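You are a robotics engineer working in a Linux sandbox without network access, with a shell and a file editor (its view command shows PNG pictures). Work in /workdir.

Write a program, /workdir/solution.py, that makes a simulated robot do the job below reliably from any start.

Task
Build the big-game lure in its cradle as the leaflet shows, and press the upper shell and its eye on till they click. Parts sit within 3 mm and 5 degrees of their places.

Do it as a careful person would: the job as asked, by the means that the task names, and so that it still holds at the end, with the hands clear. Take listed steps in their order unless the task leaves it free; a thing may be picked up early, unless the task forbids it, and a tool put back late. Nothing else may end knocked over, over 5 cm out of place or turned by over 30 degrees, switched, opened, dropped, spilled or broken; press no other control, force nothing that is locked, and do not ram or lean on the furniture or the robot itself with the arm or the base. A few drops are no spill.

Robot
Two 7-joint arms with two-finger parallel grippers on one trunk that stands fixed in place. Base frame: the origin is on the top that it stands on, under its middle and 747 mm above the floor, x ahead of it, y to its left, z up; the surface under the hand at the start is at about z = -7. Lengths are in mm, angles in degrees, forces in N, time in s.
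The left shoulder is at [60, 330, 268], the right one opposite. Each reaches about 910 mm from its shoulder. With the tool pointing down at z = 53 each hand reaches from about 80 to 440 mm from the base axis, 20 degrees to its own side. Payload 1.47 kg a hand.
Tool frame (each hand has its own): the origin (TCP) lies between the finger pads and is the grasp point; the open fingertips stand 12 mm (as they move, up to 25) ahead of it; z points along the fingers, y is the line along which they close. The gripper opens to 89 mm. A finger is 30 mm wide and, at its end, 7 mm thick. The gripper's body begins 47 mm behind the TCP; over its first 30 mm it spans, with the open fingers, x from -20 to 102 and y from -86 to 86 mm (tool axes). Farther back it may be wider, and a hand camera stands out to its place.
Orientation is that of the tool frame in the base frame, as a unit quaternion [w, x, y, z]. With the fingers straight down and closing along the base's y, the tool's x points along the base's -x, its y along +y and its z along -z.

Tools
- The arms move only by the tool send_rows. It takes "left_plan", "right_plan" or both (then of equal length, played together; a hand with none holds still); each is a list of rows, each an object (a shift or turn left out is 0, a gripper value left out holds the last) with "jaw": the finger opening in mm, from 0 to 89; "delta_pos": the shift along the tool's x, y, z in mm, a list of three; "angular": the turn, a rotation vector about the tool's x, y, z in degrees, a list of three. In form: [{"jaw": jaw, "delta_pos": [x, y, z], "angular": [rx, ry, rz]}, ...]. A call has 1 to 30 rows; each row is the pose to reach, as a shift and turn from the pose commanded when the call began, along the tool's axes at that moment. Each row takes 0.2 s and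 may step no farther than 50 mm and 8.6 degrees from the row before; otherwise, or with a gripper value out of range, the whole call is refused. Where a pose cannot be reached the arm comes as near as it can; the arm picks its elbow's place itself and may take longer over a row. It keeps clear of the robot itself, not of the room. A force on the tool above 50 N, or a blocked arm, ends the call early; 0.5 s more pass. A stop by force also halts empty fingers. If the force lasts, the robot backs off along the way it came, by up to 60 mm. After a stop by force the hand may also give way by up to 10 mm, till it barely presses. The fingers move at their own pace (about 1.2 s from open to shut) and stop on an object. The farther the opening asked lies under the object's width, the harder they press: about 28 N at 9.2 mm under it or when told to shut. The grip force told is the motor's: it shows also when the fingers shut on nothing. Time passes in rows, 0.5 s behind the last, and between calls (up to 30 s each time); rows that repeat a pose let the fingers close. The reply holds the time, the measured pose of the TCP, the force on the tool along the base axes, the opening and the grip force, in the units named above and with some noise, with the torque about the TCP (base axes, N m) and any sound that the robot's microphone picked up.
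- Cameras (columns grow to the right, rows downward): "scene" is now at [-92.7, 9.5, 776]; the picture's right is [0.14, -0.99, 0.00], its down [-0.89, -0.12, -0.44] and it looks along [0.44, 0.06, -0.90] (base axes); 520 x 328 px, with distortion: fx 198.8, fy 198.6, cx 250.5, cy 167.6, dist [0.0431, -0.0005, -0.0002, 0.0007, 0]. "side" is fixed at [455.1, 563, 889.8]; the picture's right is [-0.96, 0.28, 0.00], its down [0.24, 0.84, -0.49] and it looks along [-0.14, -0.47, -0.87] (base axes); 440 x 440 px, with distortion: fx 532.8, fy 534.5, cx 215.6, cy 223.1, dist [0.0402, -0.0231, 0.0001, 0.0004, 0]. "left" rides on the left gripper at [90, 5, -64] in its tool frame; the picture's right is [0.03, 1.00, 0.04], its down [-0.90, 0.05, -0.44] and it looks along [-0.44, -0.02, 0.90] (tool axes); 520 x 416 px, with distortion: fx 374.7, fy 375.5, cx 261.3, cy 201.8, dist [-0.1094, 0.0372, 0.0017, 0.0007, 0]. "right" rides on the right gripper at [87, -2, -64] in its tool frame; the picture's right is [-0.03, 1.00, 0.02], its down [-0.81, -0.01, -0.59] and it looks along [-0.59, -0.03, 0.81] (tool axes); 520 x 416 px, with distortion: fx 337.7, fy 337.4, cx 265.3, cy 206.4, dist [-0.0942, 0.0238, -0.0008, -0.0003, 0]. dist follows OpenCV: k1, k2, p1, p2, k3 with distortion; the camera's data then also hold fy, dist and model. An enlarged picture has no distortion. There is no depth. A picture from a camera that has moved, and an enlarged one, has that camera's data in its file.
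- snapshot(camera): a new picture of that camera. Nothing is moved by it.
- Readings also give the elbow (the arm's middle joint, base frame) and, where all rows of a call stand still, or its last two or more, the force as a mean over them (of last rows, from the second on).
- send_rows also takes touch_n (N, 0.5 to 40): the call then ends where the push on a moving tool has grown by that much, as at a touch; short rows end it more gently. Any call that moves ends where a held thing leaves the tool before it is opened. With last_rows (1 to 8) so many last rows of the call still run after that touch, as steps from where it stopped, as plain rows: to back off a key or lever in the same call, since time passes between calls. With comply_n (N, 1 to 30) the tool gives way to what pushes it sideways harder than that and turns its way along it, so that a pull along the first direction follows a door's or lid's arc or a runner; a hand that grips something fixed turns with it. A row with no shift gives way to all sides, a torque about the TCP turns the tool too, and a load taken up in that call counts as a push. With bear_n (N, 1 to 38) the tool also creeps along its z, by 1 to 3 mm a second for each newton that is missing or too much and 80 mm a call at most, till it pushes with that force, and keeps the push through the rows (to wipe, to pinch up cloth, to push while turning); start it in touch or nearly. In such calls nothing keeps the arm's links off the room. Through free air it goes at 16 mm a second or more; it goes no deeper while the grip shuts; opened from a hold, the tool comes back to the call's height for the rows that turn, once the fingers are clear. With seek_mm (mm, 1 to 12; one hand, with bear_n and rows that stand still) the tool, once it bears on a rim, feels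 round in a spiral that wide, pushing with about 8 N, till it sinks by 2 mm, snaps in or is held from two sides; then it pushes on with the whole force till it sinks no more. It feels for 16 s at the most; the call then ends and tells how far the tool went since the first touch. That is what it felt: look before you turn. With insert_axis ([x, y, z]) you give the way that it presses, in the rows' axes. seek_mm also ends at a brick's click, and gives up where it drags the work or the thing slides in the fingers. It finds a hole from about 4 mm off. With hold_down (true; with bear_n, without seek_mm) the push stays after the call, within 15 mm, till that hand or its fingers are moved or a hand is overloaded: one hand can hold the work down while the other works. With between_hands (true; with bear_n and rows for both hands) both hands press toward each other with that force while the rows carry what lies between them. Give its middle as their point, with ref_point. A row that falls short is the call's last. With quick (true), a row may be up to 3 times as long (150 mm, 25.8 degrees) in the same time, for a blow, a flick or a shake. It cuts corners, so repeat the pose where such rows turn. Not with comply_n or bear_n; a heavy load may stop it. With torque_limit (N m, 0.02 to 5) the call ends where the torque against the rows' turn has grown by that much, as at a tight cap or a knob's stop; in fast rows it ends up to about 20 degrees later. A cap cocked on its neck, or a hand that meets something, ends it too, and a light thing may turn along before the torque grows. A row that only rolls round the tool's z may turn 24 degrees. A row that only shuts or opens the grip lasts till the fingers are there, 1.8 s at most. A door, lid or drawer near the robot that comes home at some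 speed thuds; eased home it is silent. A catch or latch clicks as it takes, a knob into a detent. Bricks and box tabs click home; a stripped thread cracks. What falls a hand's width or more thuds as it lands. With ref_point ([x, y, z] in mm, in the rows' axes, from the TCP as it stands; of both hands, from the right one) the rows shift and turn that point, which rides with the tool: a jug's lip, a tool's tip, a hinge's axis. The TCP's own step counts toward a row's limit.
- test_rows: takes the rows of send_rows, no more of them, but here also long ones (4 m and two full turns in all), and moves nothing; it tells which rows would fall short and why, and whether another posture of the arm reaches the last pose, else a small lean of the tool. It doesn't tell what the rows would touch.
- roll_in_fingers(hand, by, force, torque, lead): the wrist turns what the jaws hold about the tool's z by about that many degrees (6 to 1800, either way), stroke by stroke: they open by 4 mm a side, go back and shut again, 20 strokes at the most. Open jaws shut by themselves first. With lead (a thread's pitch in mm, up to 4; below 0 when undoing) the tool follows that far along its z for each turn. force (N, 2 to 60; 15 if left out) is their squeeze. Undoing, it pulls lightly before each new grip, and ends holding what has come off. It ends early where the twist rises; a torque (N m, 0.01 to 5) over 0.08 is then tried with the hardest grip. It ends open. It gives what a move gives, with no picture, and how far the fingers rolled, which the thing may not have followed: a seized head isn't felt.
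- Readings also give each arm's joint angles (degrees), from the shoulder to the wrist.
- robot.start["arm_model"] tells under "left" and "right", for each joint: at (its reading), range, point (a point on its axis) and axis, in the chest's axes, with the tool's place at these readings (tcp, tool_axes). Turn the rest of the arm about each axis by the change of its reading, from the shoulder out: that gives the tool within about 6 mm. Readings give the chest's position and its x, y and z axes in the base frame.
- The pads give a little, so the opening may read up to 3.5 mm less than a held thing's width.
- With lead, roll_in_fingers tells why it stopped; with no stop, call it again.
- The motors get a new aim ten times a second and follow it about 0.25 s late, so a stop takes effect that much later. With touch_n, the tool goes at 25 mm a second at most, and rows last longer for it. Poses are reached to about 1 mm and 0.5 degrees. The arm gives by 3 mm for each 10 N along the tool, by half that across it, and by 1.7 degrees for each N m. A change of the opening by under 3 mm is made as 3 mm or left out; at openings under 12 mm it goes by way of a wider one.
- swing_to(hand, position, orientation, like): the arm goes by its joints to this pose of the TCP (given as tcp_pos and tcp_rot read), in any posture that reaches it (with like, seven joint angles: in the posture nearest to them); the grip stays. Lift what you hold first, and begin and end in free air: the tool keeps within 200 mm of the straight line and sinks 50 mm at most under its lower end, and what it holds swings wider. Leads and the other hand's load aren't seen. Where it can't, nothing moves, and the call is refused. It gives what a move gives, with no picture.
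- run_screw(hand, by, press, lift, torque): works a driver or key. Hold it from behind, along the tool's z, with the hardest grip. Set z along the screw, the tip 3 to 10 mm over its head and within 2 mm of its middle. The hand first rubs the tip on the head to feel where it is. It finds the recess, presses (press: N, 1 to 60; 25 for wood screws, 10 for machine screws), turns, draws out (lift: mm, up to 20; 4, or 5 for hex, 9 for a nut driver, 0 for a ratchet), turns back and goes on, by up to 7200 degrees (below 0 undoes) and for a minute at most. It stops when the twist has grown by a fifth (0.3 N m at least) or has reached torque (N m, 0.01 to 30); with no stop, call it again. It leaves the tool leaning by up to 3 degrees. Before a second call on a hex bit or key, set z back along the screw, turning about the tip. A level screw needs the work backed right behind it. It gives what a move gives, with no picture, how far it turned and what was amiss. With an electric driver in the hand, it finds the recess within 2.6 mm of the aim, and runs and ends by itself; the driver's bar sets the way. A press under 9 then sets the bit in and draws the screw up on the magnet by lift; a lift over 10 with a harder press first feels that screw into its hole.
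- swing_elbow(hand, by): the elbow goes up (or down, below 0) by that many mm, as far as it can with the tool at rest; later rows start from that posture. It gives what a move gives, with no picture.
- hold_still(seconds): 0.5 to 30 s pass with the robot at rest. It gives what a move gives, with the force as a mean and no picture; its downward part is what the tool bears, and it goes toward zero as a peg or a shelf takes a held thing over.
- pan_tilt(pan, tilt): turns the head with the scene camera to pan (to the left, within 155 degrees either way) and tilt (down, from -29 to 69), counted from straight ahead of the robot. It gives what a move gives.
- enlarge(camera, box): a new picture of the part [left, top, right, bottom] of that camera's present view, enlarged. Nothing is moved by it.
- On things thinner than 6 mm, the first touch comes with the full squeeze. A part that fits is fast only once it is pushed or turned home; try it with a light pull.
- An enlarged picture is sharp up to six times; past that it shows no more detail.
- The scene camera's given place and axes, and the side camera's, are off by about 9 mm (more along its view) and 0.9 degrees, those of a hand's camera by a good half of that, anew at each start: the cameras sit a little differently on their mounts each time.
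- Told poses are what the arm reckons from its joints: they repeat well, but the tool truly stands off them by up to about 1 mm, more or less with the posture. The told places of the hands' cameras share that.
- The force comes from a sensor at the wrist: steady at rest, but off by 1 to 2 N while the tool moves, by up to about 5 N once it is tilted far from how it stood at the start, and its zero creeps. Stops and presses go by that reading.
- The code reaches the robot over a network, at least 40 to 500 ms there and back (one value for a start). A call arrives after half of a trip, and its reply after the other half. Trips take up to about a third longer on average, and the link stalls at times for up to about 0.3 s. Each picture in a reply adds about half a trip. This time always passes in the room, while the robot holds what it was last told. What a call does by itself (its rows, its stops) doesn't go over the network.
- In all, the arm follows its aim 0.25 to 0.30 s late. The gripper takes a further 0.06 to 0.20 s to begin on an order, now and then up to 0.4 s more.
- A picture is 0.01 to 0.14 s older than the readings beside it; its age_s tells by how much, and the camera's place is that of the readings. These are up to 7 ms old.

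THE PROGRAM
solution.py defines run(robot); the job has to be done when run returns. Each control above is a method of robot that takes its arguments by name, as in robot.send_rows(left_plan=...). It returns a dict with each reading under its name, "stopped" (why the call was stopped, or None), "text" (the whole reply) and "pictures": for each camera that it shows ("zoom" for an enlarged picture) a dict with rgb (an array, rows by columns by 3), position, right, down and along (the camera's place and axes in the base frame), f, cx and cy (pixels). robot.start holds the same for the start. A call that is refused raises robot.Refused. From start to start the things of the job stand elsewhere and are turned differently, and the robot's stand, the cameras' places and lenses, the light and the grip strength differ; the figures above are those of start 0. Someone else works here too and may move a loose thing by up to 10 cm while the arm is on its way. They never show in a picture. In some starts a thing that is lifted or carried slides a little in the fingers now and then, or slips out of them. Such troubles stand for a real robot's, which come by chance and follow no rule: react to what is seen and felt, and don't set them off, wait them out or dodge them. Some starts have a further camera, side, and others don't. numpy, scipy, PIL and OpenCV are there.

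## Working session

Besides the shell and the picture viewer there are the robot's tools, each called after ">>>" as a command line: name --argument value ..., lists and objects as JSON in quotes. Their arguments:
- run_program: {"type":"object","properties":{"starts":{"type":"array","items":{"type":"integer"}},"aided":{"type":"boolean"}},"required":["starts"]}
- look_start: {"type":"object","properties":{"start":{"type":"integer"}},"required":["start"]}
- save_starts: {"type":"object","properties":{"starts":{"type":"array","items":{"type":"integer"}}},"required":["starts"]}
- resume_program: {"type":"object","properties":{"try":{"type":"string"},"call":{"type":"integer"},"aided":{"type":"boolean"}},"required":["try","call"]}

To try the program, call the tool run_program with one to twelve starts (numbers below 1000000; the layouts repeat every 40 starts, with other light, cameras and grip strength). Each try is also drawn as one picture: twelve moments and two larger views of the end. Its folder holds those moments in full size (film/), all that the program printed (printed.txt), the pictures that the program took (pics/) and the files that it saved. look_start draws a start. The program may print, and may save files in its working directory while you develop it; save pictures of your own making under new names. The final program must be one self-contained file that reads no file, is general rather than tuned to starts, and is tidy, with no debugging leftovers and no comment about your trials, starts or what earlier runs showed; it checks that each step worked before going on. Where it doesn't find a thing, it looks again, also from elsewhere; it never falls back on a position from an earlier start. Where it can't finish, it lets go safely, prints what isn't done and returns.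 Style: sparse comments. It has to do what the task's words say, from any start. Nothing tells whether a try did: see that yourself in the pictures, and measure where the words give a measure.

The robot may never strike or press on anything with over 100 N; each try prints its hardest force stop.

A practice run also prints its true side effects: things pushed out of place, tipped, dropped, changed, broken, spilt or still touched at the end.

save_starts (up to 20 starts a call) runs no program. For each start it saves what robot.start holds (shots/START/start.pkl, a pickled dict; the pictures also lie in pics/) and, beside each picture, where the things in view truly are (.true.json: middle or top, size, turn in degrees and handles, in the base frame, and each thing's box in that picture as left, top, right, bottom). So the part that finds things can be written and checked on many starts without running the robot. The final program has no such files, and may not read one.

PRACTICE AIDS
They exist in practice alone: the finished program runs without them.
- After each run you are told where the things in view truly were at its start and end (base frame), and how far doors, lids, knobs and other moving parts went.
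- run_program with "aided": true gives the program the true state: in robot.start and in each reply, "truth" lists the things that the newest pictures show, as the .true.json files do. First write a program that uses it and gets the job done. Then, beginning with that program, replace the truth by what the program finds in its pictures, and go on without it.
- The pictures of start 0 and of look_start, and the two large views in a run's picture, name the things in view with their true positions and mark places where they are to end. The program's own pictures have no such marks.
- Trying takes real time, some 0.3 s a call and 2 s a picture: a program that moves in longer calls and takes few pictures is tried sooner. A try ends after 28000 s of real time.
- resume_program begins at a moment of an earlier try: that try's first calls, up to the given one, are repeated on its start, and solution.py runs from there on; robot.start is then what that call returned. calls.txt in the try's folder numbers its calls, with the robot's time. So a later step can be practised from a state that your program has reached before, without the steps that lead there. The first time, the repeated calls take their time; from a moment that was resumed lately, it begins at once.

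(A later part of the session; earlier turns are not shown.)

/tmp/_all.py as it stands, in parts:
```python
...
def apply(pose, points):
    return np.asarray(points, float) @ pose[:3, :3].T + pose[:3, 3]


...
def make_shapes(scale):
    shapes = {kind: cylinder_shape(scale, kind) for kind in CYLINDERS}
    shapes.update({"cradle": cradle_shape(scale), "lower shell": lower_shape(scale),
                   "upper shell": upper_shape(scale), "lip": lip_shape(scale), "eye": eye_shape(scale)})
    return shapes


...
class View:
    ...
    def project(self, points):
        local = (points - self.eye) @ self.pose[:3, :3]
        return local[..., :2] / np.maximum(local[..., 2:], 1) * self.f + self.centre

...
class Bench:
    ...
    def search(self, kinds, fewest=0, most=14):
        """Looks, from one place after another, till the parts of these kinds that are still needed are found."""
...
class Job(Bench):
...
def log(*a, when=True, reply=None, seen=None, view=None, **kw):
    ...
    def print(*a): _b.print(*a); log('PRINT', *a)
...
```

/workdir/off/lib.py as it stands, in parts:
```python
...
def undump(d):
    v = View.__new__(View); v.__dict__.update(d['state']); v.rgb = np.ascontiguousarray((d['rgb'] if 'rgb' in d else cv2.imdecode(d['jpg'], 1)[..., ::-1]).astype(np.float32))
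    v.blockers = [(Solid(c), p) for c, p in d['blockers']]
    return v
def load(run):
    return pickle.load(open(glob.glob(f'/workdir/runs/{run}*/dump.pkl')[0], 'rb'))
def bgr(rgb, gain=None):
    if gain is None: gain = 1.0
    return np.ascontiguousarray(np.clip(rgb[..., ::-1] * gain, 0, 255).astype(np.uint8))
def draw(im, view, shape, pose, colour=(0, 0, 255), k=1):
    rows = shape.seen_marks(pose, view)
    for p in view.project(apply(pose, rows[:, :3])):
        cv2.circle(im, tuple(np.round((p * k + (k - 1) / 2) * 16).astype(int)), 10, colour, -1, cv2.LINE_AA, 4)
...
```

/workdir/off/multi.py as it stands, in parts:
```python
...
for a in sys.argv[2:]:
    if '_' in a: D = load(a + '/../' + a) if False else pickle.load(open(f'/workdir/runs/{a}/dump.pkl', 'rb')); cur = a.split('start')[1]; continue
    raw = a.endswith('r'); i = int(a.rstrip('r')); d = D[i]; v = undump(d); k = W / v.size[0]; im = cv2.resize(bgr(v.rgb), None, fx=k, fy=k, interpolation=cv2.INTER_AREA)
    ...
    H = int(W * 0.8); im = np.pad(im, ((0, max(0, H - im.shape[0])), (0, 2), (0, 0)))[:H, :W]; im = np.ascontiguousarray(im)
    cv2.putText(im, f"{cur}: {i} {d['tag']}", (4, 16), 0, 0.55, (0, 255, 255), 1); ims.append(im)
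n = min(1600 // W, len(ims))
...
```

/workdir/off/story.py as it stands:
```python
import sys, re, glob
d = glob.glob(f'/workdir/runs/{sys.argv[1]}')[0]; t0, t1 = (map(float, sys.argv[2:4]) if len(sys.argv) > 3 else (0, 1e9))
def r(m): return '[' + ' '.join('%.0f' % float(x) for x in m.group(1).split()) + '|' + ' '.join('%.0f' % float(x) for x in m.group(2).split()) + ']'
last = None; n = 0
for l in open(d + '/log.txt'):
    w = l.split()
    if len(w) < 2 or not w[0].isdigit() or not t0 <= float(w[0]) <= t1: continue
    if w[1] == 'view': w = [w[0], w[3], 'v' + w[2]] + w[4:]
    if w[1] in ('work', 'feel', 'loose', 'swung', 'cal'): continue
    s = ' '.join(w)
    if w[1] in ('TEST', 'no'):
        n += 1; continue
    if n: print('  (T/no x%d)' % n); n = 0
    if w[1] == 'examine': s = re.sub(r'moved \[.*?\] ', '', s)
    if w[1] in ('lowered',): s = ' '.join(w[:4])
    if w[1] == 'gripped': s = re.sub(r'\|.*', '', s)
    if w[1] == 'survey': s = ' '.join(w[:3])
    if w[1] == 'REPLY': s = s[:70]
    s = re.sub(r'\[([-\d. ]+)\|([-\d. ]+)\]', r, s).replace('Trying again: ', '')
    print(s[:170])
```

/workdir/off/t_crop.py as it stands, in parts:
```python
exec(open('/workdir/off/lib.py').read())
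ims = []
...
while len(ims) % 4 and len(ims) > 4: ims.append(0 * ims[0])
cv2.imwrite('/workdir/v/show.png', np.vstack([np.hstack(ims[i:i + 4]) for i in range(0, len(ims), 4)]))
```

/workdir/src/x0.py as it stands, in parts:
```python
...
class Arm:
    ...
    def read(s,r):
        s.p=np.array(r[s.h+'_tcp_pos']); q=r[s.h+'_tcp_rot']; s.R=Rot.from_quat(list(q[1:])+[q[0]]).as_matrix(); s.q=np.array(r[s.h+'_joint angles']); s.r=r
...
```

```bash
cd /workdir && cat src/c_arm.py
```

```text
# ---------------------------------------------------------------- arms

class Trouble(Exception):
    """A step did not work."""


FINGER_TINT = (1.05, 1.0, 0.85)
# from joint to joint, with the arm stretched upward; the axes are z and y in turn
LINKS = [shift(x, 0, z) for x, z in ((0, 0), (0, 0), (0, 293), (52.5, 0), (-77.5, 342.5), (0, 0), (-76, 97))]
FLANGE_TO_TOOL = shift(z=150) @ turn(z=180)


def enlarged(robot, camera, lens, pose, points, tiles):
    """Pictures, tiles by tiles, that cover the points as far as the camera at this pose sees them."""
    height, width = lens["rgb"].shape[:2]
    size = np.array([width, height], float)
    local = apply(inv(pose), points)
    local = np.c_[np.clip(local[:, :2] / np.maximum(local[:, 2:], 1), -1.3, 1.3), np.ones(len(local))]
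    matrix = np.array([[lens["f"], 0, lens["cx"]], [0, lens.get("fy", lens["f"]), lens["cy"]], [0, 0, 1]])
    pixels = cv2.projectPoints(local, np.zeros(3), np.zeros(3), matrix, lens.get("dist"))[0][:, 0]
    low, high = np.clip(pixels.min(0), 0, size), np.clip(pixels.max(0), 0, size)
    tile = size * np.clip(((high - low) / size).max() / (0.92 * tiles + 0.08), 1 / 6, 1)
    counts = np.maximum(np.ceil(((high - low) / tile - 0.08) / 0.92 - 0.01), 1).astype(int)
    pictures = []
    for cell in product(*map(range, counts)):
        middle = np.clip((low + high) / 2 + (cell - (counts - 1) / 2) * 0.92 * tile, tile / 2, size - tile / 2)
        box = np.r_[middle - tile / 2, middle + tile / 2].round(2).tolist()
        pictures.append(robot.enlarge(camera=camera, box=box)["pictures"]["zoom"])
    return pictures


def in_steps(start, poses, step):
    """Poses on the straight ways from one to the next, at most a row's worth apart."""
    dense = []
    for a, b in zip([start] + poses, poses):
        travel, spin = b[:3, 3] - a[:3, 3], rotvec(inv(a) @ b)
        count = int(max(norm(travel) / step, norm(spin) / 7.8)) + 1
        dense += [shift(*(travel * k / count)) @ a @ turn(*(spin * k / count)) for k in range(1, count + 1)]
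    return dense


class Arm:
    """One arm with its hand and camera. Joint angles are counted as for the right arm."""

    def __init__(self, robot, side):
        self.robot, self.side = robot, side
        model = robot.start["arm_model"][side]
        self.shoulder = np.add(robot.start["chest position"], model["point"][0])
        self.senses = np.resize([np.sign(model["axis"][0][2]), 1], 7)
        self.clicked = False
        self.note(robot.start)
        self.lens = robot.start["pictures"].get(side) or robot.snapshot(camera=side)["pictures"][side]
        self.mount = inv(self.pose) @ camera_pose(self.lens)
        self.mount_error = np.eye(4)
        pads = grid((-8, 0, 8), (-self.opening / 2, self.opening / 2), (-10, -5, 0, 5))
        grey = np.median(View([self.lens]).colours(apply(self.pose, pads)), axis=0) / FINGER_TINT + 1
        self.balance = np.clip(grey[1] / grey, 0.8, 1.25)

    def note(self, reply, goal=None):
        """Takes the readings; aim is the commanded pose, from which the next rows count."""
        w, x, y, z = reply[self.side + "_tcp_rot"]
        self.pose = shift(*reply[self.side + "_tcp_pos"])
        self.pose[:3, :3] = Rotation.from_quat([x, y, z, w]).as_matrix()
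        self.joints = self.senses * reply[self.side + "_joint angles"]
        self.opening = reply[self.side + "_opening"]
        self.force = np.array(reply[self.side + "_ft_force"], float)
        self.clicked |= any(sound in str(reply.get("heard")) for sound in ("snap", "click"))
        self.aim = self.pose
        if goal is not None and not reply["stopped"]:
            self.aim = shift(*np.clip(0.7 * (goal - self.pose)[:3, 3], -0.7, 0.7)) @ self.pose
        log(reply=reply)
        if "left the tool" in str(reply.get("stopped")):
            raise Trouble("the part slipped out of the fingers")
        return reply.get("stopped")

    # kinematics

    def bearing(self, pose):
        return heading(pose[:3, 3] - self.shoulder)

    def chain(self, joints):
        """The tool's pose at these joint angles, and the joints' places and axes."""
        frames = [shift(*self.shoulder)]
        for k, (link, angle) in enumerate(zip(LINKS, joints)):
            frames.append(frames[-1] @ link @ (turn(y=angle) if k % 2 else turn(z=angle)))
        frames = np.array(frames[1:])
        return frames[-1] @ FLANGE_TO_TOOL, frames[:, :3, 3], frames[range(7), :3, [2, 1, 2, 1, 2, 1, 2]]

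    def posture(self, pose):
        """The joint angles that reach the pose with the elbow up."""
        z = pose[:3, 2]
        flange = pose[:3, 3] - 247 * z - self.shoulder
        forearm = unit(flange * [1, 1, 0])
        for _ in range(8):
            offset = unit(forearm - (forearm @ z) * z)
            wrist = flange - 76 * offset
            span, out = norm(wrist), unit(wrist * [1, 1, 0])
            slope = (np.arcsin(wrist[2] / span) - np.radians(12.75)
                     - np.arccos(np.clip((span ** 2 + 351.2 ** 2 - 297.7 ** 2) / (702.4 * span), -1, 1)))
            forearm = np.cos(slope) * out + np.sin(slope) * UP
        under = np.sin(slope) * out - np.cos(slope) * UP
        elbow = wrist - 342.5 * forearm + 77.5 * under
        lean = np.degrees(np.arctan2(elbow @ out, elbow[2])) - 10.16
        twist = np.degrees(np.arctan2(z[1] * out[0] - z[0] * out[1], z @ under))
        return np.array([heading(wrist), lean, 0, 90 - np.degrees(slope) - lean, twist, angle_between(forearm, z),
                         -heading(offset @ pose[:3, :2])])

    def track(self, poses):
        """The joint angles through which rows along the poses would take the arm."""
        postures = [self.joints]
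        for pose in in_steps(self.pose, poses, 30):
            tool, points, axes = self.chain(postures[-1])
            jacobian = np.r_[np.cross(axes, tool[:3, 3] - points).T / 1000, axes.T]
            change = np.r_[(pose - tool)[:3, 3] / 1000, np.radians(rotvec(pose @ inv(tool)))]
            postures.append(postures[-1] + np.degrees(np.linalg.pinv(jacobian) @ change))
        return np.array(postures)

    def column_gap(self, tool, points, _):
        """How much nearer the hand could come to the arm's own column, and the wrist to the shoulder."""
        local = apply(inv(tool), np.linspace(self.shoulder * [1, 1, 0], self.shoulder, 12))[:, None]
        hand = norm(local - np.clip(local, HAND_BOXES[..., 0], HAND_BOXES[..., 1])).min()
        return min(hand - 70, norm(points[5] - self.shoulder) - 102)

    def elbow_drift(self, joints):
        """How far the elbow stands beside the upright plane through shoulder and wrist."""
        points = self.chain(joints)[1] - self.shoulder
        return abs(points[3] @ unit(np.cross(UP, points[5])))

    def aimed(self, target, distance, yaw, lean):
        """The tool pose whose camera has the target in the middle of its picture."""
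        tool = facing_down(yaw, lean)
        return shift(*(target - apply(tool @ self.mount, [0, 0, distance]))) @ tool

    # calls

    def rows(self, poses, jaw=None):
        rows, spin = [], np.zeros(3)
        for pose in poses:
            step = inv(self.aim) @ pose
            short = rotvec(step)
            spin = min(short, short - 360 * unit(short), key=lambda way: norm(way - spin))
            rows.append({"delta_pos": step[:3, 3].round(3).tolist(), "angular": spin.round(3).tolist()})
            if jaw is not None:
                rows[-1]["jaw"] = float(np.clip(jaw, 0, 89))
        return {self.side + "_plan": rows}

    def send(self, poses, jaw=None, **options):
        return self.note(self.robot.send_rows(**self.rows(poses, jaw), **options), poses[-1])

    def can_follow(self, poses):
        try:
            text = self.robot.test_rows(**self.rows(poses))["text"]
        except self.robot.Refused:
            log('REFUSED test')
            return False
        log('TEST', len(poses), text[:160], when="fall short" in text)
        return "fall short" not in text

    def confirm(self, goal, stopped):
        if stopped or norm((self.pose - goal)[:3, 3]) > 12:
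            raise Trouble(f"the {self.side} arm did not arrive ({stopped or 'out of reach'})")

    def follow(self, poses, step=40.0, jaw=None, **options):
        """Moves straight from pose to pose, by at most step a row. Tells whether a touch that was asked for ended it."""
        dense = in_steps(self.aim, poses, step)
        for first in range(0, len(dense), 22):
            part = dense[first:first + 22]
            stopped = self.send(part + part[-1:], jaw, **options)
            if stopped and options:
                return True
            self.confirm(part[-1], stopped)
        return False

    def swing(self, pose):
        """Goes to the pose by the joints, into the elbow-up posture; tells whether it could."""
        x, y, z, w = Rotation.from_matrix(pose[:3, :3]).as_quat().tolist()
        try:
            reply = self.robot.swing_to(hand=self.side, position=pose[:3, 3].tolist(), orientation=[w, x, y, z],
                                        like=(self.senses * self.posture(pose)).tolist())
        except self.robot.Refused:
            log('swing refused')
            return False
        self.confirm(pose, self.note(reply, pose))
        log('swung', self.posture(pose).round(), self.joints.round(), when=np.abs(self.posture(pose) - self.joints).max() > 8)
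        return True

    def set_jaw(self, opening):
        self.send([self.aim], opening)

    # the camera

    def fingers(self, tool):
        return [(Solid(grid(*box)), tool) for box in finger_boxes(self.opening)]

    def look(self, points, tiles=1):
        camera = self.pose @ self.mount @ self.mount_error
        view = View(enlarged(self.robot, self.side, self.lens, camera, points, tiles), self.mount_error, self.balance)
        self.pose = view.tool = view.told @ inv(self.mount)
        view.blockers = self.fingers(view.tool)
        return view

    def would_see(self, tool, points, blockers):
        view = View([self.lens], inv(camera_pose(self.lens)) @ tool @ self.mount @ self.mount_error)
        return view.shows(points, blockers + self.fingers(tool))
```

```bash
cd /workdir && python3 off/story.py 023_start202 1060 1650 | cut -c1-170 | grep -v "T/no\|swing refused" | head -64; grep -h "plan lip" runs/0{15,16,17,19,21,22,23}_*/log.txt | awk '{print $(NF-11), $(NF-10), $(NF-9), $(NF-8), $(NF-7), $(NF-6)}' | sed 's/.*|//' | sort | uniq -c | sort -rn | head -20
```

```text
1066 PRINT DROP lip f0.7.
1070 survey v76
1070 plan lip right 10.92 tool [273 -156 27|180 -45 86] grip [24 -25 13|180 45 -90] put [315 -127 45|-170 45 -35]
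1086 examine v77 lip 0.71 [295 -145 -1|-91 -0 177] foot -0.89
1100 examine v78 lip 0.68 [295 -146 -1|-91 0 176] foot -1.36
1100 plan lip right 13.45 tool [270 -157 23|180 -45 86] grip [24 -25 13|180 45 -90] put [315 -127 45|-170 45 -35]
1116 gripped 50.40 52.55 from 68.55 off [0.20 0.45 -0.82
1125 held lip 0.77 [ 0.55 -0.19 0.29] [ 0.02 -0.16 -0.03] y -0.15
1134 lowered True -0.16
1138 plan lip right 2.90 tool [303 -104 60|180 -7 48] grip [34 0 27|180 0 0] put [237 -71 60|180 0 -152]
1142 examine v79 lip 0.82 [283 -127 28|-0 -7 50] foot 17.15
1146 examine v80 lip 0.61 [284 -128 29|-0 -8 50] foot 18.16
1146 plan lip right 3.17 tool [303 -105 60|180 -8 50] grip [34 0 27|180 0 0] put [237 -71 60|180 0 -152]
1161 gripped 2.80 2.62 from 18.62 off [-0.18 0.13 0.13
1171 held lip 0.72 [-0.08 0.82 -0.17] [ 0.41 -4.04 -0.75] y 0.82
1176 held lip 0.79 [0.03 0.16 0.04] [-0.18 0.02 -0.13] y 0.98
1180 lowered True 12.78
1197 held lip 0.91 [-1.43 0.02 -2.97] [ 0.12 23.97 0.08] y 1.00
1203 held lip 0.72 [-0.36 -0.03 -0.44] [ 0.03 -0.06 0.01] y 0.97
1208 lowered True 8.07
1236 held lip 0.72 [-0.18 -0.02 -0.23] [ 0.03 -0.05 0. ] y 0.95
1241 held lip 0.72 [0.17 0.03 0.2 ] [-0. -0.14 0.02] y 0.97
1245 lowered True 14.27
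1260 PRINT the lip does not go in.
1275 lowered True 7.45
1279 plan lip right 5.38 tool [301 -108 69|180 2 50] grip [31 0 29|180 10 0] put [241 -72 62|-180 10 -152]
1284 examine v87 lip 0.78 [287 -144 17|91 0 49] foot 17.13
1290 examine v88 lip 0.78 [287 -143 18|90 -0 49] foot 17.67
1290 plan lip right 13.26 tool [313 -134 42|180 -50 139] grip [24 24 13|180 40 90] put [220 49 45|171 40 132]
1300 examine v89 lip 0.85 [288 -143 17|91 0 49] foot 16.66
1300 plan lip right 10.30 tool [313 -134 41|-180 -50 139] grip [24 24 13|180 40 90] put [220 49 45|171 40 132]
1315 gripped 51.90 52.55 from 68.55 off [-2.51 -0.08 1.64
1322 held lip 0.69 [ 0.48 0.51 -0.01] [ 0.02 0.02 -0.01] y 0.47
1330 lowered True 0.11
1335 plan lip right 2.73 tool [244 39 60|180 -7 48] grip [34 0 27|180 0 0] put [238 -74 59|-180 0 -152]
1338 examine v90 lip 0.82 [223 15 28|0 -7 48] foot 17.21
1344 examine v91 lip 0.64 [223 15 28|0 -7 48] foot 17.96
1344 plan lip right 2.77 tool [243 38 59|-180 -7 48] grip [34 0 27|180 0 0] put [238 -74 59|-180 0 -152]
1359 gripped 2.80 2.62 from 18.62 off [-0.39 0.24 0.26
1369 held lip 0.69 [-0.26 0.48 -0.28] [ 0.02 0. -0.01] y 0.48
1374 held lip 0.82 [ -9.53 0.62 -11.61] [ -0.11 -16.01 -0.58] y 1.11
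1378 lowered True 21.13
1395 held lip 0.77 [-0.45 0.02 -0.63] [ 0. -0. -0.1] y 1.13
1403 held lip 0.85 [0.02 0.01 0.03] [ 0.01 -0. -0.05] y 1.14
1410 PRINT the lip does not go in.
1427 plan lip right 2.72 tool [245 39 73|-180 -7 49] grip [34 0 27|180 0 0] put [239 -72 60|-180 0 -151]
1432 examine v96 lip 0.75 [223 41 18|92 2 51] foot 17.47
1438 examine v97 lip 0.74 [223 40 18|89 0 51] foot 17.87
1438 plan lip right 26.17 tool [242 64 41|180 0 51] grip [31 23 -0|90 0 0] put [251 84 41|180 0 78]
1456 gripped 32.10 31.66 from 37.66 off [-0.48 0.12 -0.38
1461 held lip 0.74 [ 0.01 0.54 -0.08] [-0.09 -1.33 0.17] y 0.54
1469 lowered True -0.29
1479 plan lip left 8.75 tool [237 80 43|-180 -45 -12] grip [24 -25 13|180 45 -90] put [216 31 45|-170 45 -155]
1484 examine v98 lip 0.64 [242 53 19|90 1 77] foot 20.13
1493 examine v99 lip 0.68 [244 55 22|91 9 78] foot 16.18
1493 plan lip left 32.84 tool [251 86 44|179 11 -103] grip [27 27 0|-90 0 -160] put [250 80 44|-180 20 -102]
1504 examine v100 lip 0.67 [243 54 20|-90 3 77] foot 19.55
1504 plan lip left 11.70 tool [236 80 43|180 -45 -13] grip [24 -25 13|180 45 -90] put [216 31 44|-170 45 -155]
1515 examine v101 lip 0.70 [244 54 17|-89 1 78] foot 17.77
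1515 plan lip left 10.97 tool [236 80 41|180 -45 -12] grip [24 -25 13|180 45 -90] put [216 31 44|-170 45 -155]
1533 gripped 51.20 52.55 from 68.55 off [0.98 0.05 -0.66
1543 held lip 0.75 [ 0.28 -0.56 -0.16] [-0.01 -0.22 0.03] y -0.52
1552 lowered True 0.78
1557 plan lip left 4.51 tool [241 34 61|180 3 -72] grip [31 0 29|180 10 0] put [242 -71 61|-180 10 -151]
     39 180.0 0.0 180.0]
     33 180.0 -10.0 180.0]
     30 180.0 0.0 0.0]
     25 180.0 45.0 -90.0]
     12 180.0 45.0 90.0]
      7 180.0 40.0 -90.0]
      6 90.0 -0.0 160.0]
      6 180.0 30.0 0.0]
      6 180.0 10.0 0.0]
      5 180.0 40.0 90.0]
      5 180.0 35.0 -90.0]
      4 -90.0 0.0 0.0]
      2 90.0 0.0 180.0]
      2 180.0 35.0 90.0]
      2 180.0 30.0 -90.0]
      2 180.0 20.0 180.0]
      2 180.0 10.0 180.0]
      2 -90.0 -90.0 0.0]
      1 90.0 0.0 0.0]
      1 90.0 0.0 -70.0]
```

```bash
cd /workdir && sed -n '/^SHELL_HEIGHT\|^# -.*shapes/,$p' src/a_geo.py | head -215
```

```text
# ---------------------------------------------------------------- shapes, at nominal size

SHELL_HEIGHT = 17.0
SHELL_FLOOR = -14.1
LURE_HALVES = (105.0, 27.75)
CRADLE_HEIGHT = 20.0
CRADLE_TOP = np.array([(-135, -71), (135, 54)])
BOARD_HEIGHT = 9.0
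STUD = (80.0, 3.0)
# x, half width and wall thickness along the lure's outline
OUTLINE = [(105, 0, 3.1), (103.7, 4.85, 3.0), (98.9, 10.1, 2.85), (89.5, 15.8, 2.85), (73.9, 21.55, 3.0),
           (53.2, 25.97, 3.15), (28.6, 27.75, 3.15), (-1, 27.15, 3.1), (-35.4, 23.8, 2.85),
           (-69.9, 17.86, 2.45), (-91.5, 13.3, 2.45), (-100.7, 9.7, 2.85), (-104.1, 5.3, 3.2), (-105, 0, 3.2)]
# height and inset of a shell's wall
DOME = [(0, 0), (6, 0.03), (10, 0.34), (13, 0.96), (15, 2.6), (16.4, 4.2), (17, 6.4)]
# radius, length, chamfer
CYLINDERS = {"weight": (6.5, 26.0, 1.0), "rattle": (8.0, 26.0, 1.2), "hanger": (5.5, 23.5, 1.0)}
# kind, x, y and yaw of the sockets, in the leaflet's order
SOCKETS = [("weight", -50, -7, 0), ("weight", -26, -10.5, 0), ("weight", -2, -12.5, 0),
           ("rattle", 14, 12.5, 0), ("rattle", 44, 10, 0),
           ("hanger", 91, 0, 0), ("hanger", 28, -13.8, -90), ("hanger", -91, 0, 180)]
LIP_SLOT = shift(70.06, -13.15) @ turn(z=-50.2)
ROUND = ("weight", "rattle", "eye")
BRIGHT, DARK = 1, -1


def circle(radius, x=0.0, y=0.0, z=0.0, count=48):
    a = np.linspace(0, 2 * np.pi, count + 1)
    return np.c_[x + radius * np.cos(a), y + radius * np.sin(a), np.full(count + 1, float(z))]


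def lathe(profile, x=0.0, y=0.0, count=48):
    return np.concatenate([circle(radius, x, y, z, count)[1:] for radius, z in profile])


def grid(xs, ys, zs):
    return np.array(list(product(xs, ys, zs)), float)


def polyline(corners, pieces=4):
    corners = np.array(corners, float)
    at = np.linspace(0, len(corners) - 1, pieces * (len(corners) - 1) + 1)
    return np.column_stack([np.interp(at, range(len(corners)), column) for column in corners.T])


def mark(line, half_width=0.0, tone=0, normal=UP):
    """Rows of point, tangent, surface normal (zero for a wire), half width (zero for an edge) and tone."""
    rows = np.zeros((len(line) - 1, 11))
    rows[:, :3], rows[:, 3:6] = (line[1:] + line[:-1]) / 2, unit(line[1:] - line[:-1])
    rows[:, 6:9], rows[:, 9], rows[:, 10] = normal, half_width, tone
    return rows


def ring_mark(radius, x, y, z, count=24, **style):
    return mark(circle(radius / np.cos(np.pi / count), x, y, z, count), **style)


def outline(inset=0.0, z=0.0, count=160):
    """The lure's closed outline and the wall's thickness along it."""
    half = np.array(OUTLINE, float)
    knots = np.r_[half, half[-2::-1] * [1, -1, 1]]
    along = np.r_[0, np.cumsum(norm(np.diff(knots[:, :2], axis=0)))]
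    curve = CubicSpline(along, knots, bc_type="periodic")(np.linspace(0, along[-1], count + 1))
    return np.c_[curve[:, :2] * [1 - inset / 100, 1 - inset / 28], np.full(count + 1, float(z))], curve[:, 2]


class Solid:
    """A convex body."""

    def __init__(self, corners):
        self.corners = corners
        self.planes = np.unique(ConvexHull(corners).equations.round(5), axis=0)
        self.centre = corners.mean(0)
        self.radius = norm(corners - self.centre).max()

    def blocks(self, eye, points, grow):
        """Whether the body, grown a little, lies between the eye and each point."""
        hit = norm(np.cross(unit(points - eye), self.centre - eye)) < self.radius + 2 * abs(grow)
        rate = (points[hit] - eye) @ self.planes[:, :3].T + 1e-9
        crossing = (grow - self.planes[:, :3] @ eye - self.planes[:, 3]) / rate
        hit[hit] = np.where(rate < 0, crossing, 0).max(1) < np.where(rate > 0, crossing, 1).min(1)
        return hit

    def drape(self, line):
        top = self.planes[self.planes[:, 2] > 0.05]
        return np.c_[line, (-(line @ top[:, :2].T + top[:, 3]) / top[:, 2]).min(1)]

    def cloud(self, step):
        spans = [np.linspace(a, b, int((b - a) / step) + 2) for a, b in zip(self.corners.min(0), self.corners.max(0))]
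        points = grid(*spans)
        return np.r_[points[(points @ self.planes[:, :3].T + self.planes[:, 3]).max(1) < 0.3], self.corners[::3]]


class Shape:
    """What a part looks like: the outlines of its convex solids and the marks on it."""

    def __init__(self, scale, solids, marks, hollow=False):
        self.solids = [Solid(scale * corners) for corners in solids]
        self.marks = np.concatenate(marks)
        self.marks[:, [0, 1, 2, 9]] *= scale
        self.wire = self.marks[norm(self.marks[:, 6:9]) == 0]
        self.hollow = hollow
        points = np.concatenate([solid.corners for solid in self.solids])
        self.centre = (points.min(0) + points.max(0)) / 2
        points = np.r_[points, self.marks[:, :3]]
        self.radius = norm(points - self.centre).max()
        self.large = self.radius > 60
        self.step = 3.0 if self.large else 1.2
        self.cloud = np.concatenate([solid.cloud(self.step + 2) for solid in self.solids] + [self.marks[::2, :3]])

    def outline_marks(self, solid, pixels, eye):
        hull = solid.corners[cv2.convexHull(pixels.astype(np.float32), returnPoints=False).ravel()]
        sides = np.roll(hull, -1, axis=0) - hull
        along = np.r_[0, np.cumsum(norm(np.cross(sides, unit(hull - eye))))]
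        at = np.interp(np.arange(0.1, along[-1], self.step), along, range(len(along)))
        side = at.astype(int)
        rows = np.zeros((len(at), 11))
        rows[:, :3], rows[:, 3:6] = hull[side] + (at - side)[:, None] * sides[side], unit(sides[side])
        for other in self.solids:
            if other is not solid:
                rows = rows[~other.blocks(eye, 2 * rows[:, :3] - eye, -0.05)]
        return rows

    def seen_marks(self, pose, view):
        """The marks and outlines that show in the view, in the part's frame."""
        eye = apply(inv(pose), view.eye)
        rows = self.marks.copy()
        sight = unit(eye - rows[:, :3])
        wire = norm(rows[:, 6:9]) == 0
        rows[wire, 6:9] = sight[wire]
        rows = rows[(rows[:, 6:9] * sight).sum(1) > 0.15]
        if not self.hollow:
            for solid in self.solids:
                rows = rows[~solid.blocks(eye, rows[:, :3], -0.1)]
            rows = np.concatenate([rows] + [self.outline_marks(solid, view.project(apply(pose, solid.corners)), eye)
                                            for solid in self.solids])
        return rows


def cradle_shape(scale):
    spots = [(x, side * y) for x, y in ((99.7, 15.3), (-102.6, 14.35)) for side in (-1, 1)]
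    pegs = [lathe([(4, 0), (4, 7.3), (1.8, 11.3)], x, y, 24) for x, y in spots]
    return Shape(scale, pegs, [mark(outline(-1.95)[0], 0.7, DARK), ring_mark(6, *STUD, 0)])


def lower_shape(scale):
    edge, wall = outline()
    middle = edge + np.cross(UP, unit(np.gradient(edge, axis=0))) * wall[:, None] / 2
    marks = [mark(middle, (wall[1:] + wall[:-1]) / 4, BRIGHT)]
    for kind, x, y, _ in SOCKETS:
        top = -5.4 if kind == "hanger" else -3.4
        marks.append(ring_mark(CYLINDERS[kind][0] + 1.25, x, y, top, half_width=0.78, tone=BRIGHT))
    for rib in ([(-4, 2.78, -3), (4, 2.78, -3)], [(-4, -2.78, -3), (4, -2.78, -3)], [(-13, -3, -3), (-13, 3, -3)]):
        marks.append(mark(apply(LIP_SLOT, polyline(rib)), 0.82, BRIGHT))
    marks += [ring_mark(1.2, x, y, 8.15, 6) for x, y in ((-71, 2), (69, 8))]
    return Shape(scale, [np.concatenate([outline(inset, -z, 60)[0] for z, inset in DOME])], marks, hollow=True)


def upper_shape(scale):
    dome = Solid(np.concatenate([outline(inset, z, 120)[0] for z, inset in DOME]))
    lines = [([(56.73, 16.8), (53.54, 2.86), (56.72, -11.23), (62, -18.6)], 0.6),
             ([(60.86, -6.75), (63.1, -14.68), (67, -18.2)], 1.25), ([(88.07, -5.47), (96.63, -3.77)], 0.6)]
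    for k in range(-6, 6):
        stripe = np.array([(-0.2, 6.88 if k % 2 else 4.06), (-3.11, 13.53), (1.39, 20.68)]) + [9.59 * k, 0]
        lines.append((stripe if k > -4 else stripe[:2], 1.2))
    marks = [mark(dome.drape(polyline(line)), half_width, DARK) for line, half_width in lines]
    return Shape(scale, [dome.corners], marks + [ring_mark(2.05, *STUD, 20.9, 12)])


def cylinder_shape(scale, kind):
    radius, length, chamfer = CYLINDERS[kind]
    face = radius - chamfer
    marks = [ring_mark(face, 0, 0, length), ring_mark(face, 0, 0, 0, normal=-UP),
             ring_mark(radius, 0, 0, length - chamfer), ring_mark(radius, 0, 0, chamfer, normal=-UP)]
    if kind == "hanger":
        marks += [ring_mark(4.15, 20.6, 0, length / 2, half_width=0.9, normal=0),
                  mark(polyline([(6, 0, length / 2), (15, 0, length / 2)], 10), 0.9, normal=0)]
    return Shape(scale, [lathe([(face, 0), (radius, chamfer), (radius, length - chamfer), (face, length)])], marks)


def lip_shape(scale):
    profile = [(21.5, 13.6), (24.8, 16.7), (43.5, 16.7), (49.3, 12.2), (52.7, 4)]
    blade = np.concatenate([grid([x], (-1.38, 1.38), (-z, z)) for x, z in profile])
    neck = grid((0, 22.3), (-1.38, 1.38), (-13.6, 13.6))
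    marks = []
    for side in (-1, 1):
        marks.append(ring_mark(2.65, 0, 0, 13.6 * side, 16, normal=side * UP)[2:-2])
        marks.append(mark(polyline([(2.4, 1.45 * side, z) for z in (-13, 13)], 12), normal=(0, side, 0)))
        for y in (-1.38, 1.38):
            for start, end, z in ((3, 21.3, 13.6 * side), (25, 43.3, 16.7 * side)):
                marks.append(mark(polyline([(start, y, z), (end, y, z)], 8), normal=side * UP))
    return Shape(scale, [blade, neck, lathe([(2.65, -13.6), (2.65, 13.6)], count=24)], marks)


def eye_shape(scale):
    body = lathe([(7.2, 0), (7.2, 3.95), (6.9, 5.65), (5.6, 7.0), (3.95, 7.4)])
    return Shape(scale, [body], [ring_mark(3.95, 0, 0, 7.4)] + [ring_mark(r, 0, 0, 0, normal=-UP) for r in (2.8, 7.2)])


def make_shapes(scale):
    shapes = {kind: cylinder_shape(scale, kind) for kind in CYLINDERS}
    shapes.update({"cradle": cradle_shape(scale), "lower shell": lower_shape(scale),
                   "upper shell": upper_shape(scale), "lip": lip_shape(scale), "eye": eye_shape(scale)})
    return shapes


def tip_reach(opening):
    """How far the fingertips stand ahead of the TCP."""
    return np.sqrt(55 ** 2 - (opening / 2 - 9) ** 2) - 30


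def finger_boxes(opening):
    """Spans in x, y and z of the fingers, in the tool frame."""
    tip, pad = tip_reach(opening), opening / 2
    boxes = []
```

```bash
cd /workdir && cat > off/t_lip.py <<'E'
import glob,re
for f in sorted(glob.glob('/workdir/runs/0*_start*/log.txt')):
    if f.split('/')[-2] < '015': continue
    L=open(f).read().split('\n'); out=None
    for l in L:
        w=l.split()
        if len(w)<2: continue
        if w[1]=='plan':
            if out and len(out)>2: print(f.split('/')[-2][:3], f.split('start')[1][:-8].rjust(3),*out)
            out=None
            if w[2]=='lip':
                g=re.search(r'grip \[(.*?)\]',l).group(1).replace('|',' ').split()
                if abs(float(g[1]))<0.1 and abs(float(g[3]))==180: out=['x%.0f p%.0f y%.0f'%(float(g[0]),float(g[4]),float(g[5])),':']
        elif out:
            if w[1]=='held':
                v=[float(x) for x in re.findall(r'-?\d+\.\d*',l)]
                out.append('h(%.2f y%.1f%s)'%(v[0],v[7],' P%.0f'%v[5] if abs(v[5])>2 else ''))
            elif w[1]=='lowered': out.append('L%.1f'%float(w[3]))
            elif w[1]=='feel':
                if out[-1].startswith('f'): out[-1]='f%d'%(int(out[-1][1:])+1)
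                else: out.append('f1')
            elif 'CHECK' in l and 'lip' in l: out.append('OK')
            elif w[1]=='PRINT': out.append('!'+' '.join(w[4:8]))
E
python3 off/t_lip.py | grep -v DROP | cut -c1-260
```

```text
015   0 x27 p0 y0 : h(0.79 y-0.4) h(0.81 y-0.4) L13.0 f9 L-0.4 OK OK
015  22 x27 p0 y180 : h(0.72 y0.6) h(0.72 y0.5) L16.9 f9 L14.1 f6 L3.4 f9 h(0.73 y0.5) h(0.69 y0.5) L3.4 f18 h(0.74 y0.5) h(0.74 y0.5) L17.0 f1 L14.2 f9 !the lip does not L3.4
015  22 x32 p-10 y180 : h(0.73 y0.3) h(0.81 y0.3) L-0.1 OK OK
016   4 x30 p0 y0 : h(0.78 y0.5) h(0.74 y0.5) L14.2 f4 L-0.3 OK OK
016   6 x31 p-10 y180 : !the lip is not !
017   1 x28 p0 y0 : h(0.89 y0.3 P4) h(0.80 y0.2) L0.6 OK OK
017  12 x29 p0 y180 : h(0.59 y-0.2) h(0.64 y-0.1) L12.9 f1 L-0.5 OK OK
017  17 x30 p-10 y180 : h(0.68 y0.3) h(0.81 y0.4) L-0.7 OK OK
017  19 x31 p-10 y180 : h(0.55 y-0.1) h(0.71 y-0.2) L13.0 f4 L-0.2 OK OK
017   2 x31 p-10 y180 : h(0.73 y0.7) h(0.63 y0.7) L-0.6 OK OK
017  26 x28 p0 y180 : h(0.69 y0.5) h(0.70 y0.5) L0.2 OK OK
017   3 x31 p-10 y180 : h(0.68 y-0.5) h(0.70 y-0.5) L12.0 f9 h(0.68 y-0.5) h(0.75 y-0.4) L-0.8 OK OK
019   0 x28 p0 y0 : h(0.84 y-0.3) h(0.85 y-0.2) L-1.4 OK OK
019   2 x31 p-10 y180 : h(0.70 y0.7) h(0.72 y0.8) L12.6 f1 L-0.3 OK OK
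019  25 x22 p20 y180 : h(0.68 y-0.2) h(0.71 y-0.2) L0.3 OK OK
019  28 x29 p0 y180 : h(0.55 y-0.1) h(0.71 y0.0) L0.0 OK OK OK
019  31 x30 p-10 y180 : h(0.67 y-0.0) h(0.63 y0.0) L-0.7 OK OK
019  33 x27 p0 y180 : h(0.76 y0.0) h(0.68 y0.1) L13.6 f4 L0.2 OK OK
020  14 x31 p-10 y180 : h(0.66 y-0.1) h(0.77 y-0.1) L-0.8 OK OK
020  18 x31 p-10 y180 : h(0.66 y-0.1) h(0.64 y0.1) L1.2 OK OK
020  36 x28 p0 y180 : h(0.67 y-0.2) h(0.77 y-0.1) L0.4 OK OK
021   1 x28 p0 y180 : h(0.58 y-0.2) h(0.68 y-0.2) L-0.2 OK OK
021  19 x33 p30 y0 : h(0.92 y-0.1) h(0.90 y-0.1) L-1.0 OK OK
021   5 x30 p0 y0 : h(0.81 y0.5) h(0.72 y0.6) L14.0 f9 h(0.76 y0.5) h(0.74 y0.6) L13.8 f15 L-1.0 OK OK OK
022 107 x30 p0 y180 : !the lip is not
022 107 x30 p0 y180 : h(0.66 y-0.1) h(0.69 y-0.0) L0.2 OK OK
022 123 x31 p-10 y180 : !the part slipped out
022 123 x34 p0 y180 : !the part slipped out
022 123 x31 p-10 y180 : h(0.64 y-0.5) h(0.67 y-0.4) L-0.6 OK OK
022 127 x37 p0 y180 : !the lip is not
022 144 x30 p0 y180 : h(0.75 y0.1) h(0.68 y0.2) L0.8 OK OK
022 158 x27 p0 y0 : h(0.90 y0.3) h(0.97 y0.4) L0.8 OK OK
023 127 x24 p10 y180 : h(0.65 y0.2) h(0.76 y0.1) L14.4 f1 L11.6 f9 h(0.68 y0.2) h(0.78 y0.2) L-0.1 OK OK
023 164 x30 p0 y0 : h(0.87 y0.1) h(0.91 y0.1) L13.6 f1 L10.5 f2 L-0.9 OK OK
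023 179 x33 p30 y0 : h(0.77 y0.1) h(0.78 y0.2) L15.9 f9 h(0.77 y0.2) h(0.74 y0.2) L16.0 f14 L5.5 f18 h(0.71 y0.2) h(0.86 y0.4 P-24) L17.2 f9 !the lip does not
023 179 x31 p-10 y180 : !the lip is not
023 202 x34 p0 y0 : h(0.72 y0.8 P-4) h(0.79 y1.0) L12.8 f9 h(0.91 y1.0 P24) h(0.72 y1.0) L8.1 f18 h(0.72 y0.9) h(0.72 y1.0) L14.3 f9 !the lip does not L7.5
023 202 x34 p0 y0 : h(0.69 y0.5) h(0.82 y1.1 P-16) L21.1 f9 h(0.77 y1.1) h(0.85 y1.1) !the lip does not
023 202 x31 p10 y0 : h(0.72 y0.2) h(0.89 y-0.0) L-1.1 OK OK
023 215 x30 p0 y180 : !the part slipped out
023 215 x30 p0 y0 : !the part slipped out
023 215 x30 p0 y0 : h(0.86 y0.2) h(0.88 y0.2) L-1.2 OK OK
023 229 x33 p0 y180 : !the part slipped out
023 229 x30 p10 y0 : h(0.89 y-0.1) h(0.85 y-0.1) L12.4 f1 L-0.6 OK OK !the hanger at 91
```

```bash
cd /workdir && awk '$1>=1160 && $1<=1410' runs/023_start202/log.txt | grep -v "feel\|plan\|examine" | cut -c1-130 | head -40; cat > off/t_held.py <<'E'
exec(open('/workdir/off/lib.py').read())
ims = []; W = 400
for a in sys.argv[1:]:
    if '_' in a: D = pickle.load(open(f'/workdir/runs/{a}/dump.pkl', 'rb')); cur = a.split('start')[1]; continue
    raw = a.endswith('r'); i = int(a.rstrip('r')); d = D[i]; v = undump(d); im = bgr(v.rgb); sh = make_shapes(d['scale']); kind, pose = d['parts'][-1]
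    k = 800 / v.size[0]; im = cv2.resize(im, None, fx=k, fy=k)
    if not raw: draw(im, v, sh[kind], pose, (255, 0, 0), k)
    c = (v.project(apply(pose, sh[kind].centre)) * k).astype(int); im = np.pad(im, ((200, 200), (200, 200), (0, 0)))[c[1]:c[1] + 400, c[0] + 70:c[0] + 330].copy()
    cv2.putText(im, f"{cur}: {i}", (4, 16), 0, 0.55, (0, 255, 255), 1); ims.append(im)
n = min(6, len(ims))
while len(ims) % n: ims.append(0 * ims[0])
cv2.imwrite('/workdir/v/show.png', np.vstack([np.hstack(ims[i:i + n]) for i in range(0, len(ims), n)]))
E
python3 off/t_held.py 023_start202 81 82 83 84 85 86 92 93 94 95 023_start179 82 86
```

```text
1161 gripped 2.80 2.62 from 18.62 off [-0.18 0.13 0.13|0.3 0.0 -0.3] [0.6 0.3 0.4]
1171 held lip 0.72 [-0.08  0.82 -0.17] [ 0.41 -4.04 -0.75] y 0.82
1171   view 81 work 0.87 [0.92 0.01 -0.18|0.0 -0.0 0.2]
1176 held lip 0.79 [0.03 0.16 0.04] [-0.18  0.02 -0.13] y 0.98
1176   view 82 work 0.74 [0.26 -0.27 -0.05|0.0 -0.0 -0.0]
1180 lowered True 12.78 [0.23 0.27 -12.80|-0.2 0.1 0.3] [0.3 0.2 1. ]
1197 held lip 0.91 [-1.43  0.02 -2.97] [ 0.12 23.97  0.08] y 1.00
1197   view 83 work 0.82 [0.85 0.63 0.02|0.1 -0.0 0.2]
1203 held lip 0.72 [-0.36 -0.03 -0.44] [ 0.03 -0.06  0.01] y 0.97
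1203   view 84 work 0.64 [0.29 -0.33 0.05|0.0 -0.0 -0.1]
1208 lowered True 8.07 [-3.23 0.42 -7.42|-0.1 -0.0 -0.2] [0.5 0.4 0.5]
1236 held lip 0.72 [-0.18 -0.02 -0.23] [ 0.03 -0.05  0.  ] y 0.95
1236   view 85 work 0.83 [0.13 0.39 -0.11|0.0 -0.0 0.2]
1241 held lip 0.72 [0.17 0.03 0.2 ] [-0.   -0.14  0.02] y 0.97
1241   view 86 work 0.66 [0.00 -0.12 -0.12|0.0 0.0 0.0]
1245 lowered True 14.27 [-4.97 0.37 -13.38|0.2 0.1 -0.1] [0.3 0.5 0.4]
1260 PRINT Trying again: the lip does not go in.
1275 lowered True 7.45 [-2.08 0.24 -7.17|-0.1 0.4 0.2] [0.5 0.  0.3]
1290 TEST 8 right hand would fall short: row 7, 8 (row 7: the arm would meet the other arm; short by 4.0 mm and 2.0 degrees; anoth
1300 TEST 7 right hand would fall short: row 6 (row 6: the arm would meet the other arm; short by 3.0 mm and 1.0 degrees; another 
1315 gripped 51.90 52.55 from 68.55 off [-2.51 -0.08 1.64|0.4 -0.2 -0.1] [1.  0.6 0.6]
1318 no swing
1322 held lip 0.69 [ 0.48  0.51 -0.01] [ 0.02  0.02 -0.01] y 0.47
1322 no swing
1330 lowered True 0.11 [0.09 -0.55 -0.31|0.1 -0.2 -0.0] [-0.2  0.4  1.3]
1335 no swing
1359 gripped 2.80 2.62 from 18.62 off [-0.39 0.24 0.26|0.1 -0.1 -0.0] [0.4 0.9 0.2]
1369 held lip 0.69 [-0.26  0.48 -0.28] [ 0.02  0.   -0.01] y 0.48
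1369   view 92 work 0.89 [-1.77 0.44 0.26|0.0 -0.0 0.4]
1374 held lip 0.82 [ -9.53   0.62 -11.61] [ -0.11 -16.01  -0.58] y 1.11
1374   view 93 work 0.75 [0.16 -0.24 -0.10|0.0 0.0 0.1]
1378 lowered True 21.13 [3.70 0.81 -20.93|0.1 -6.1 -0.4] [ 0.3 -0.5  1. ]
1395 held lip 0.77 [-0.45  0.02 -0.63] [ 0.  -0.  -0.1] y 1.13
1395   view 94 work 0.76 [0.68 -0.04 -0.03|0.0 -0.0 -0.1]
1403 held lip 0.85 [0.02 0.01 0.03] [ 0.01 -0.   -0.05] y 1.14
1403   view 95 work 0.81 [-0.70 0.30 0.00|0.0 -0.0 0.1]
1410 PRINT Trying again: the lip does not go in.
```

View /workdir/v/show.png

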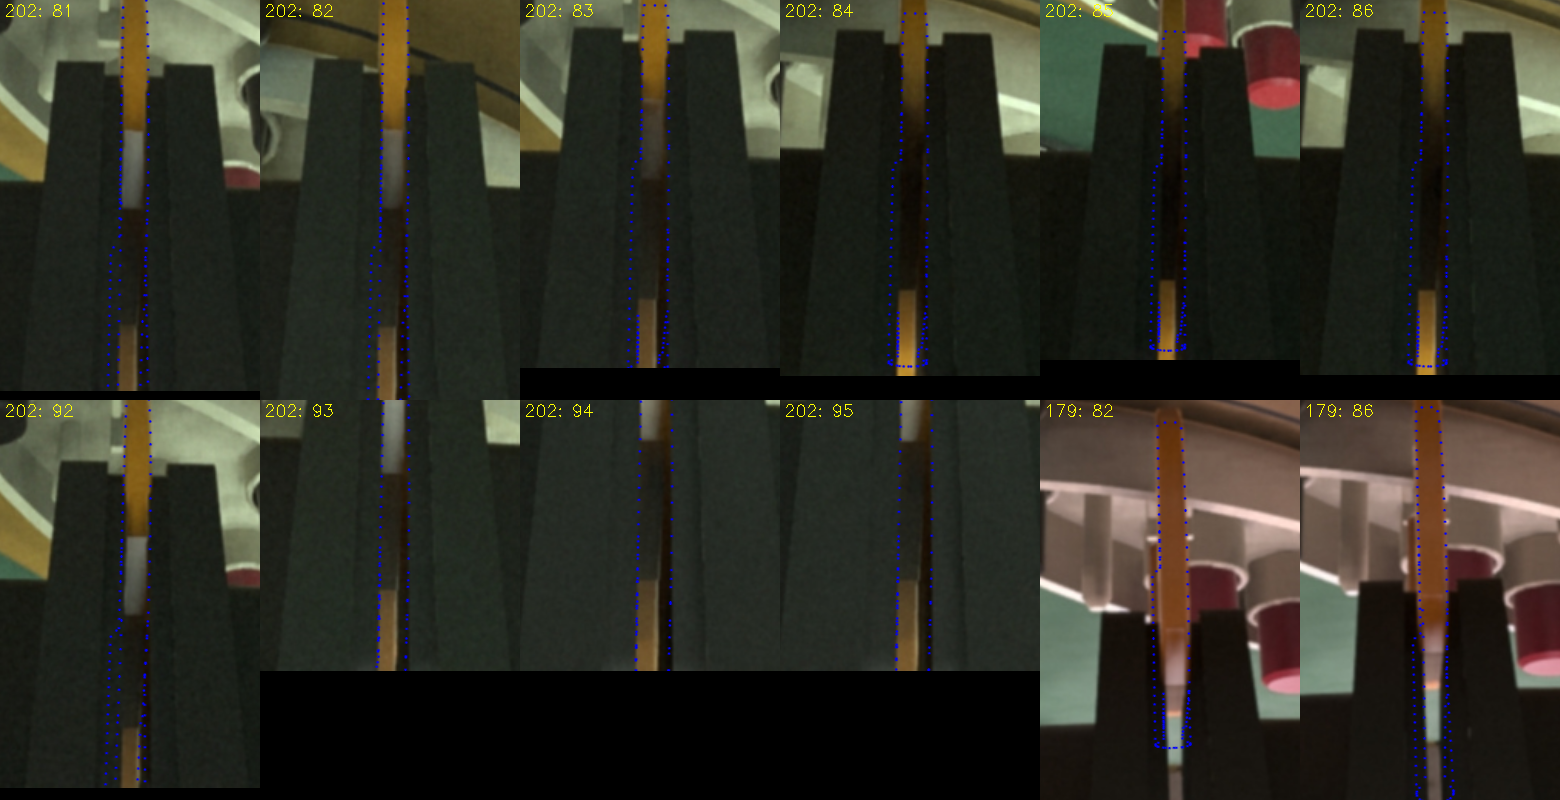

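```bash
cd /workdir && python3 off/story.py 023_start202 505 590 | cut -c1-170 | grep -v "T/no\|swing refused"; python3 off/story.py 023_start215 503 600 | cut -c1-170 | grep -v "T/no\|swing refused"; python3 off/story.py 023_start179 1208 1700 | cut -c1-170 | grep -v "T/no\|swing refused"; tail -22 runs/023_start179/printed.txt | cut -c1-200
```

```text
507 lowered True -0.53
511 CHECK v29 weight at -2 mm 0.87 1.00 [0.17 0.15 0.33]
511 plan rattle at 14 mm right 1.79 tool [254 -388 49|-180 -10 121] grip [-4 0 43|180 -10 0] put [297 -17 62|180 -10 118]
518 examine v30 rattle 0.89 [251 -385 6|0 -0 15] foot 9.08
522 examine v31 rattle 0.87 [252 -384 6|0 -0 10] foot 8.99
522 plan rattle at 14 mm right 1.91 tool [254 -388 49|180 -10 120] grip [-4 0 43|180 -10 0] put [297 -17 62|180 -10 118]
534 gripped 0.00 15.16 from 31.16 off [0.07 0.08 0.17
535 PRINT the fingers missed the rattle.
544 survey v32
544 plan rattle at 14 mm right 2.87 tool [246 -334 47|180 10 20] grip [4 0 43|180 10 0] put [292 -9 62|180 10 128]
567 examine v33 rattle 0.92 [243 -336 6|-0 -0 2] foot 8.92
571 examine v34 rattle 0.92 [243 -336 6|0 -0 -8] foot 8.78
571 plan rattle at 14 mm right 2.81 tool [247 -334 49|180 10 22] grip [4 0 43|180 10 0] put [292 -9 62|180 10 128]
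583 gripped 14.80 15.16 from 31.16 off [0.12 -0.27 -0.16
590 PRINT DROP rattle f0.6.
503 PRINT DROP rattle f0.6.
506 survey v33
506 plan rattle at 14 mm right 0.01 tool [319 -160 40|180 -0 32] grip [0 0 42|180 0 0] put [299 28 64|180 0 56]
542 examine v34 rattle 0.92 [319 -159 -2|0 -0 3] foot -0.10
547 examine v35 rattle 0.93 [320 -160 -3|0 -0 6] foot -0.40
547 plan rattle at 14 mm right 0.34 tool [320 -160 39|-180 -0 36] grip [0 0 42|180 0 0] put [299 28 64|180 0 56]
556 gripped 0.00 17.02 from 33.02 off [0.04 0.06 0.26
558 PRINT the fingers missed the rattle.
562 survey v36
562 plan rattle at 14 mm right 0.00 tool [252 -127 41|-180 0 43] grip [0 0 42|180 0 0] put [299 28 64|180 0 56]
600 examine v37 rattle 0.90 [251 -126 -2|-0 -0 -5] foot -0.15
1208 gripped 50.50 52.23 from 68.23 off [-0.33 0.62 0.28
1217 held lip 0.72 [-0.05 0.57 0. ] [ 0.23 -0. -0.11] y 0.53
1218 REPLY {'stopped': 'stopped in row 2 (right hand): the held thing 
1218 PRINT the part slipped out of the fingers.
1224 survey v103
1237 survey v104
1252 survey v105
1269 survey v106
1289 survey v107
1308 survey v108
1327 survey v109
1338 survey v110
1350 survey v111
1364 survey v112
1381 survey v113
1390 survey v114
1409 survey v115
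1421 survey v116
1433 survey v117
1444 survey v118
1458 survey v119
1472 survey v120
1492 survey v121
1514 survey v122
1533 survey v123
1544 survey v124
1556 survey v125
1571 survey v126
1590 survey v127
1601 survey v128
1622 survey v129
1633 survey v130
1633 PRINT Giving up: no lip is to be seen.
1643 PRINT Not done: lip, upper shell, eye.
Trying again: DROP weight f0.0.
Trying again: DROP rattle f0.0.
Trying again: DROP hanger f1.0.
Trying again: DROP lip f0.1.
Trying again: the part slipped out of the fingers.
Trying again: the lip does not go in.
Trying again: the lip is not where it was.
Trying again: the part slipped out of the fingers.
Giving up: no lip is to be seen.
Not done: lip, upper shell, eye.
```

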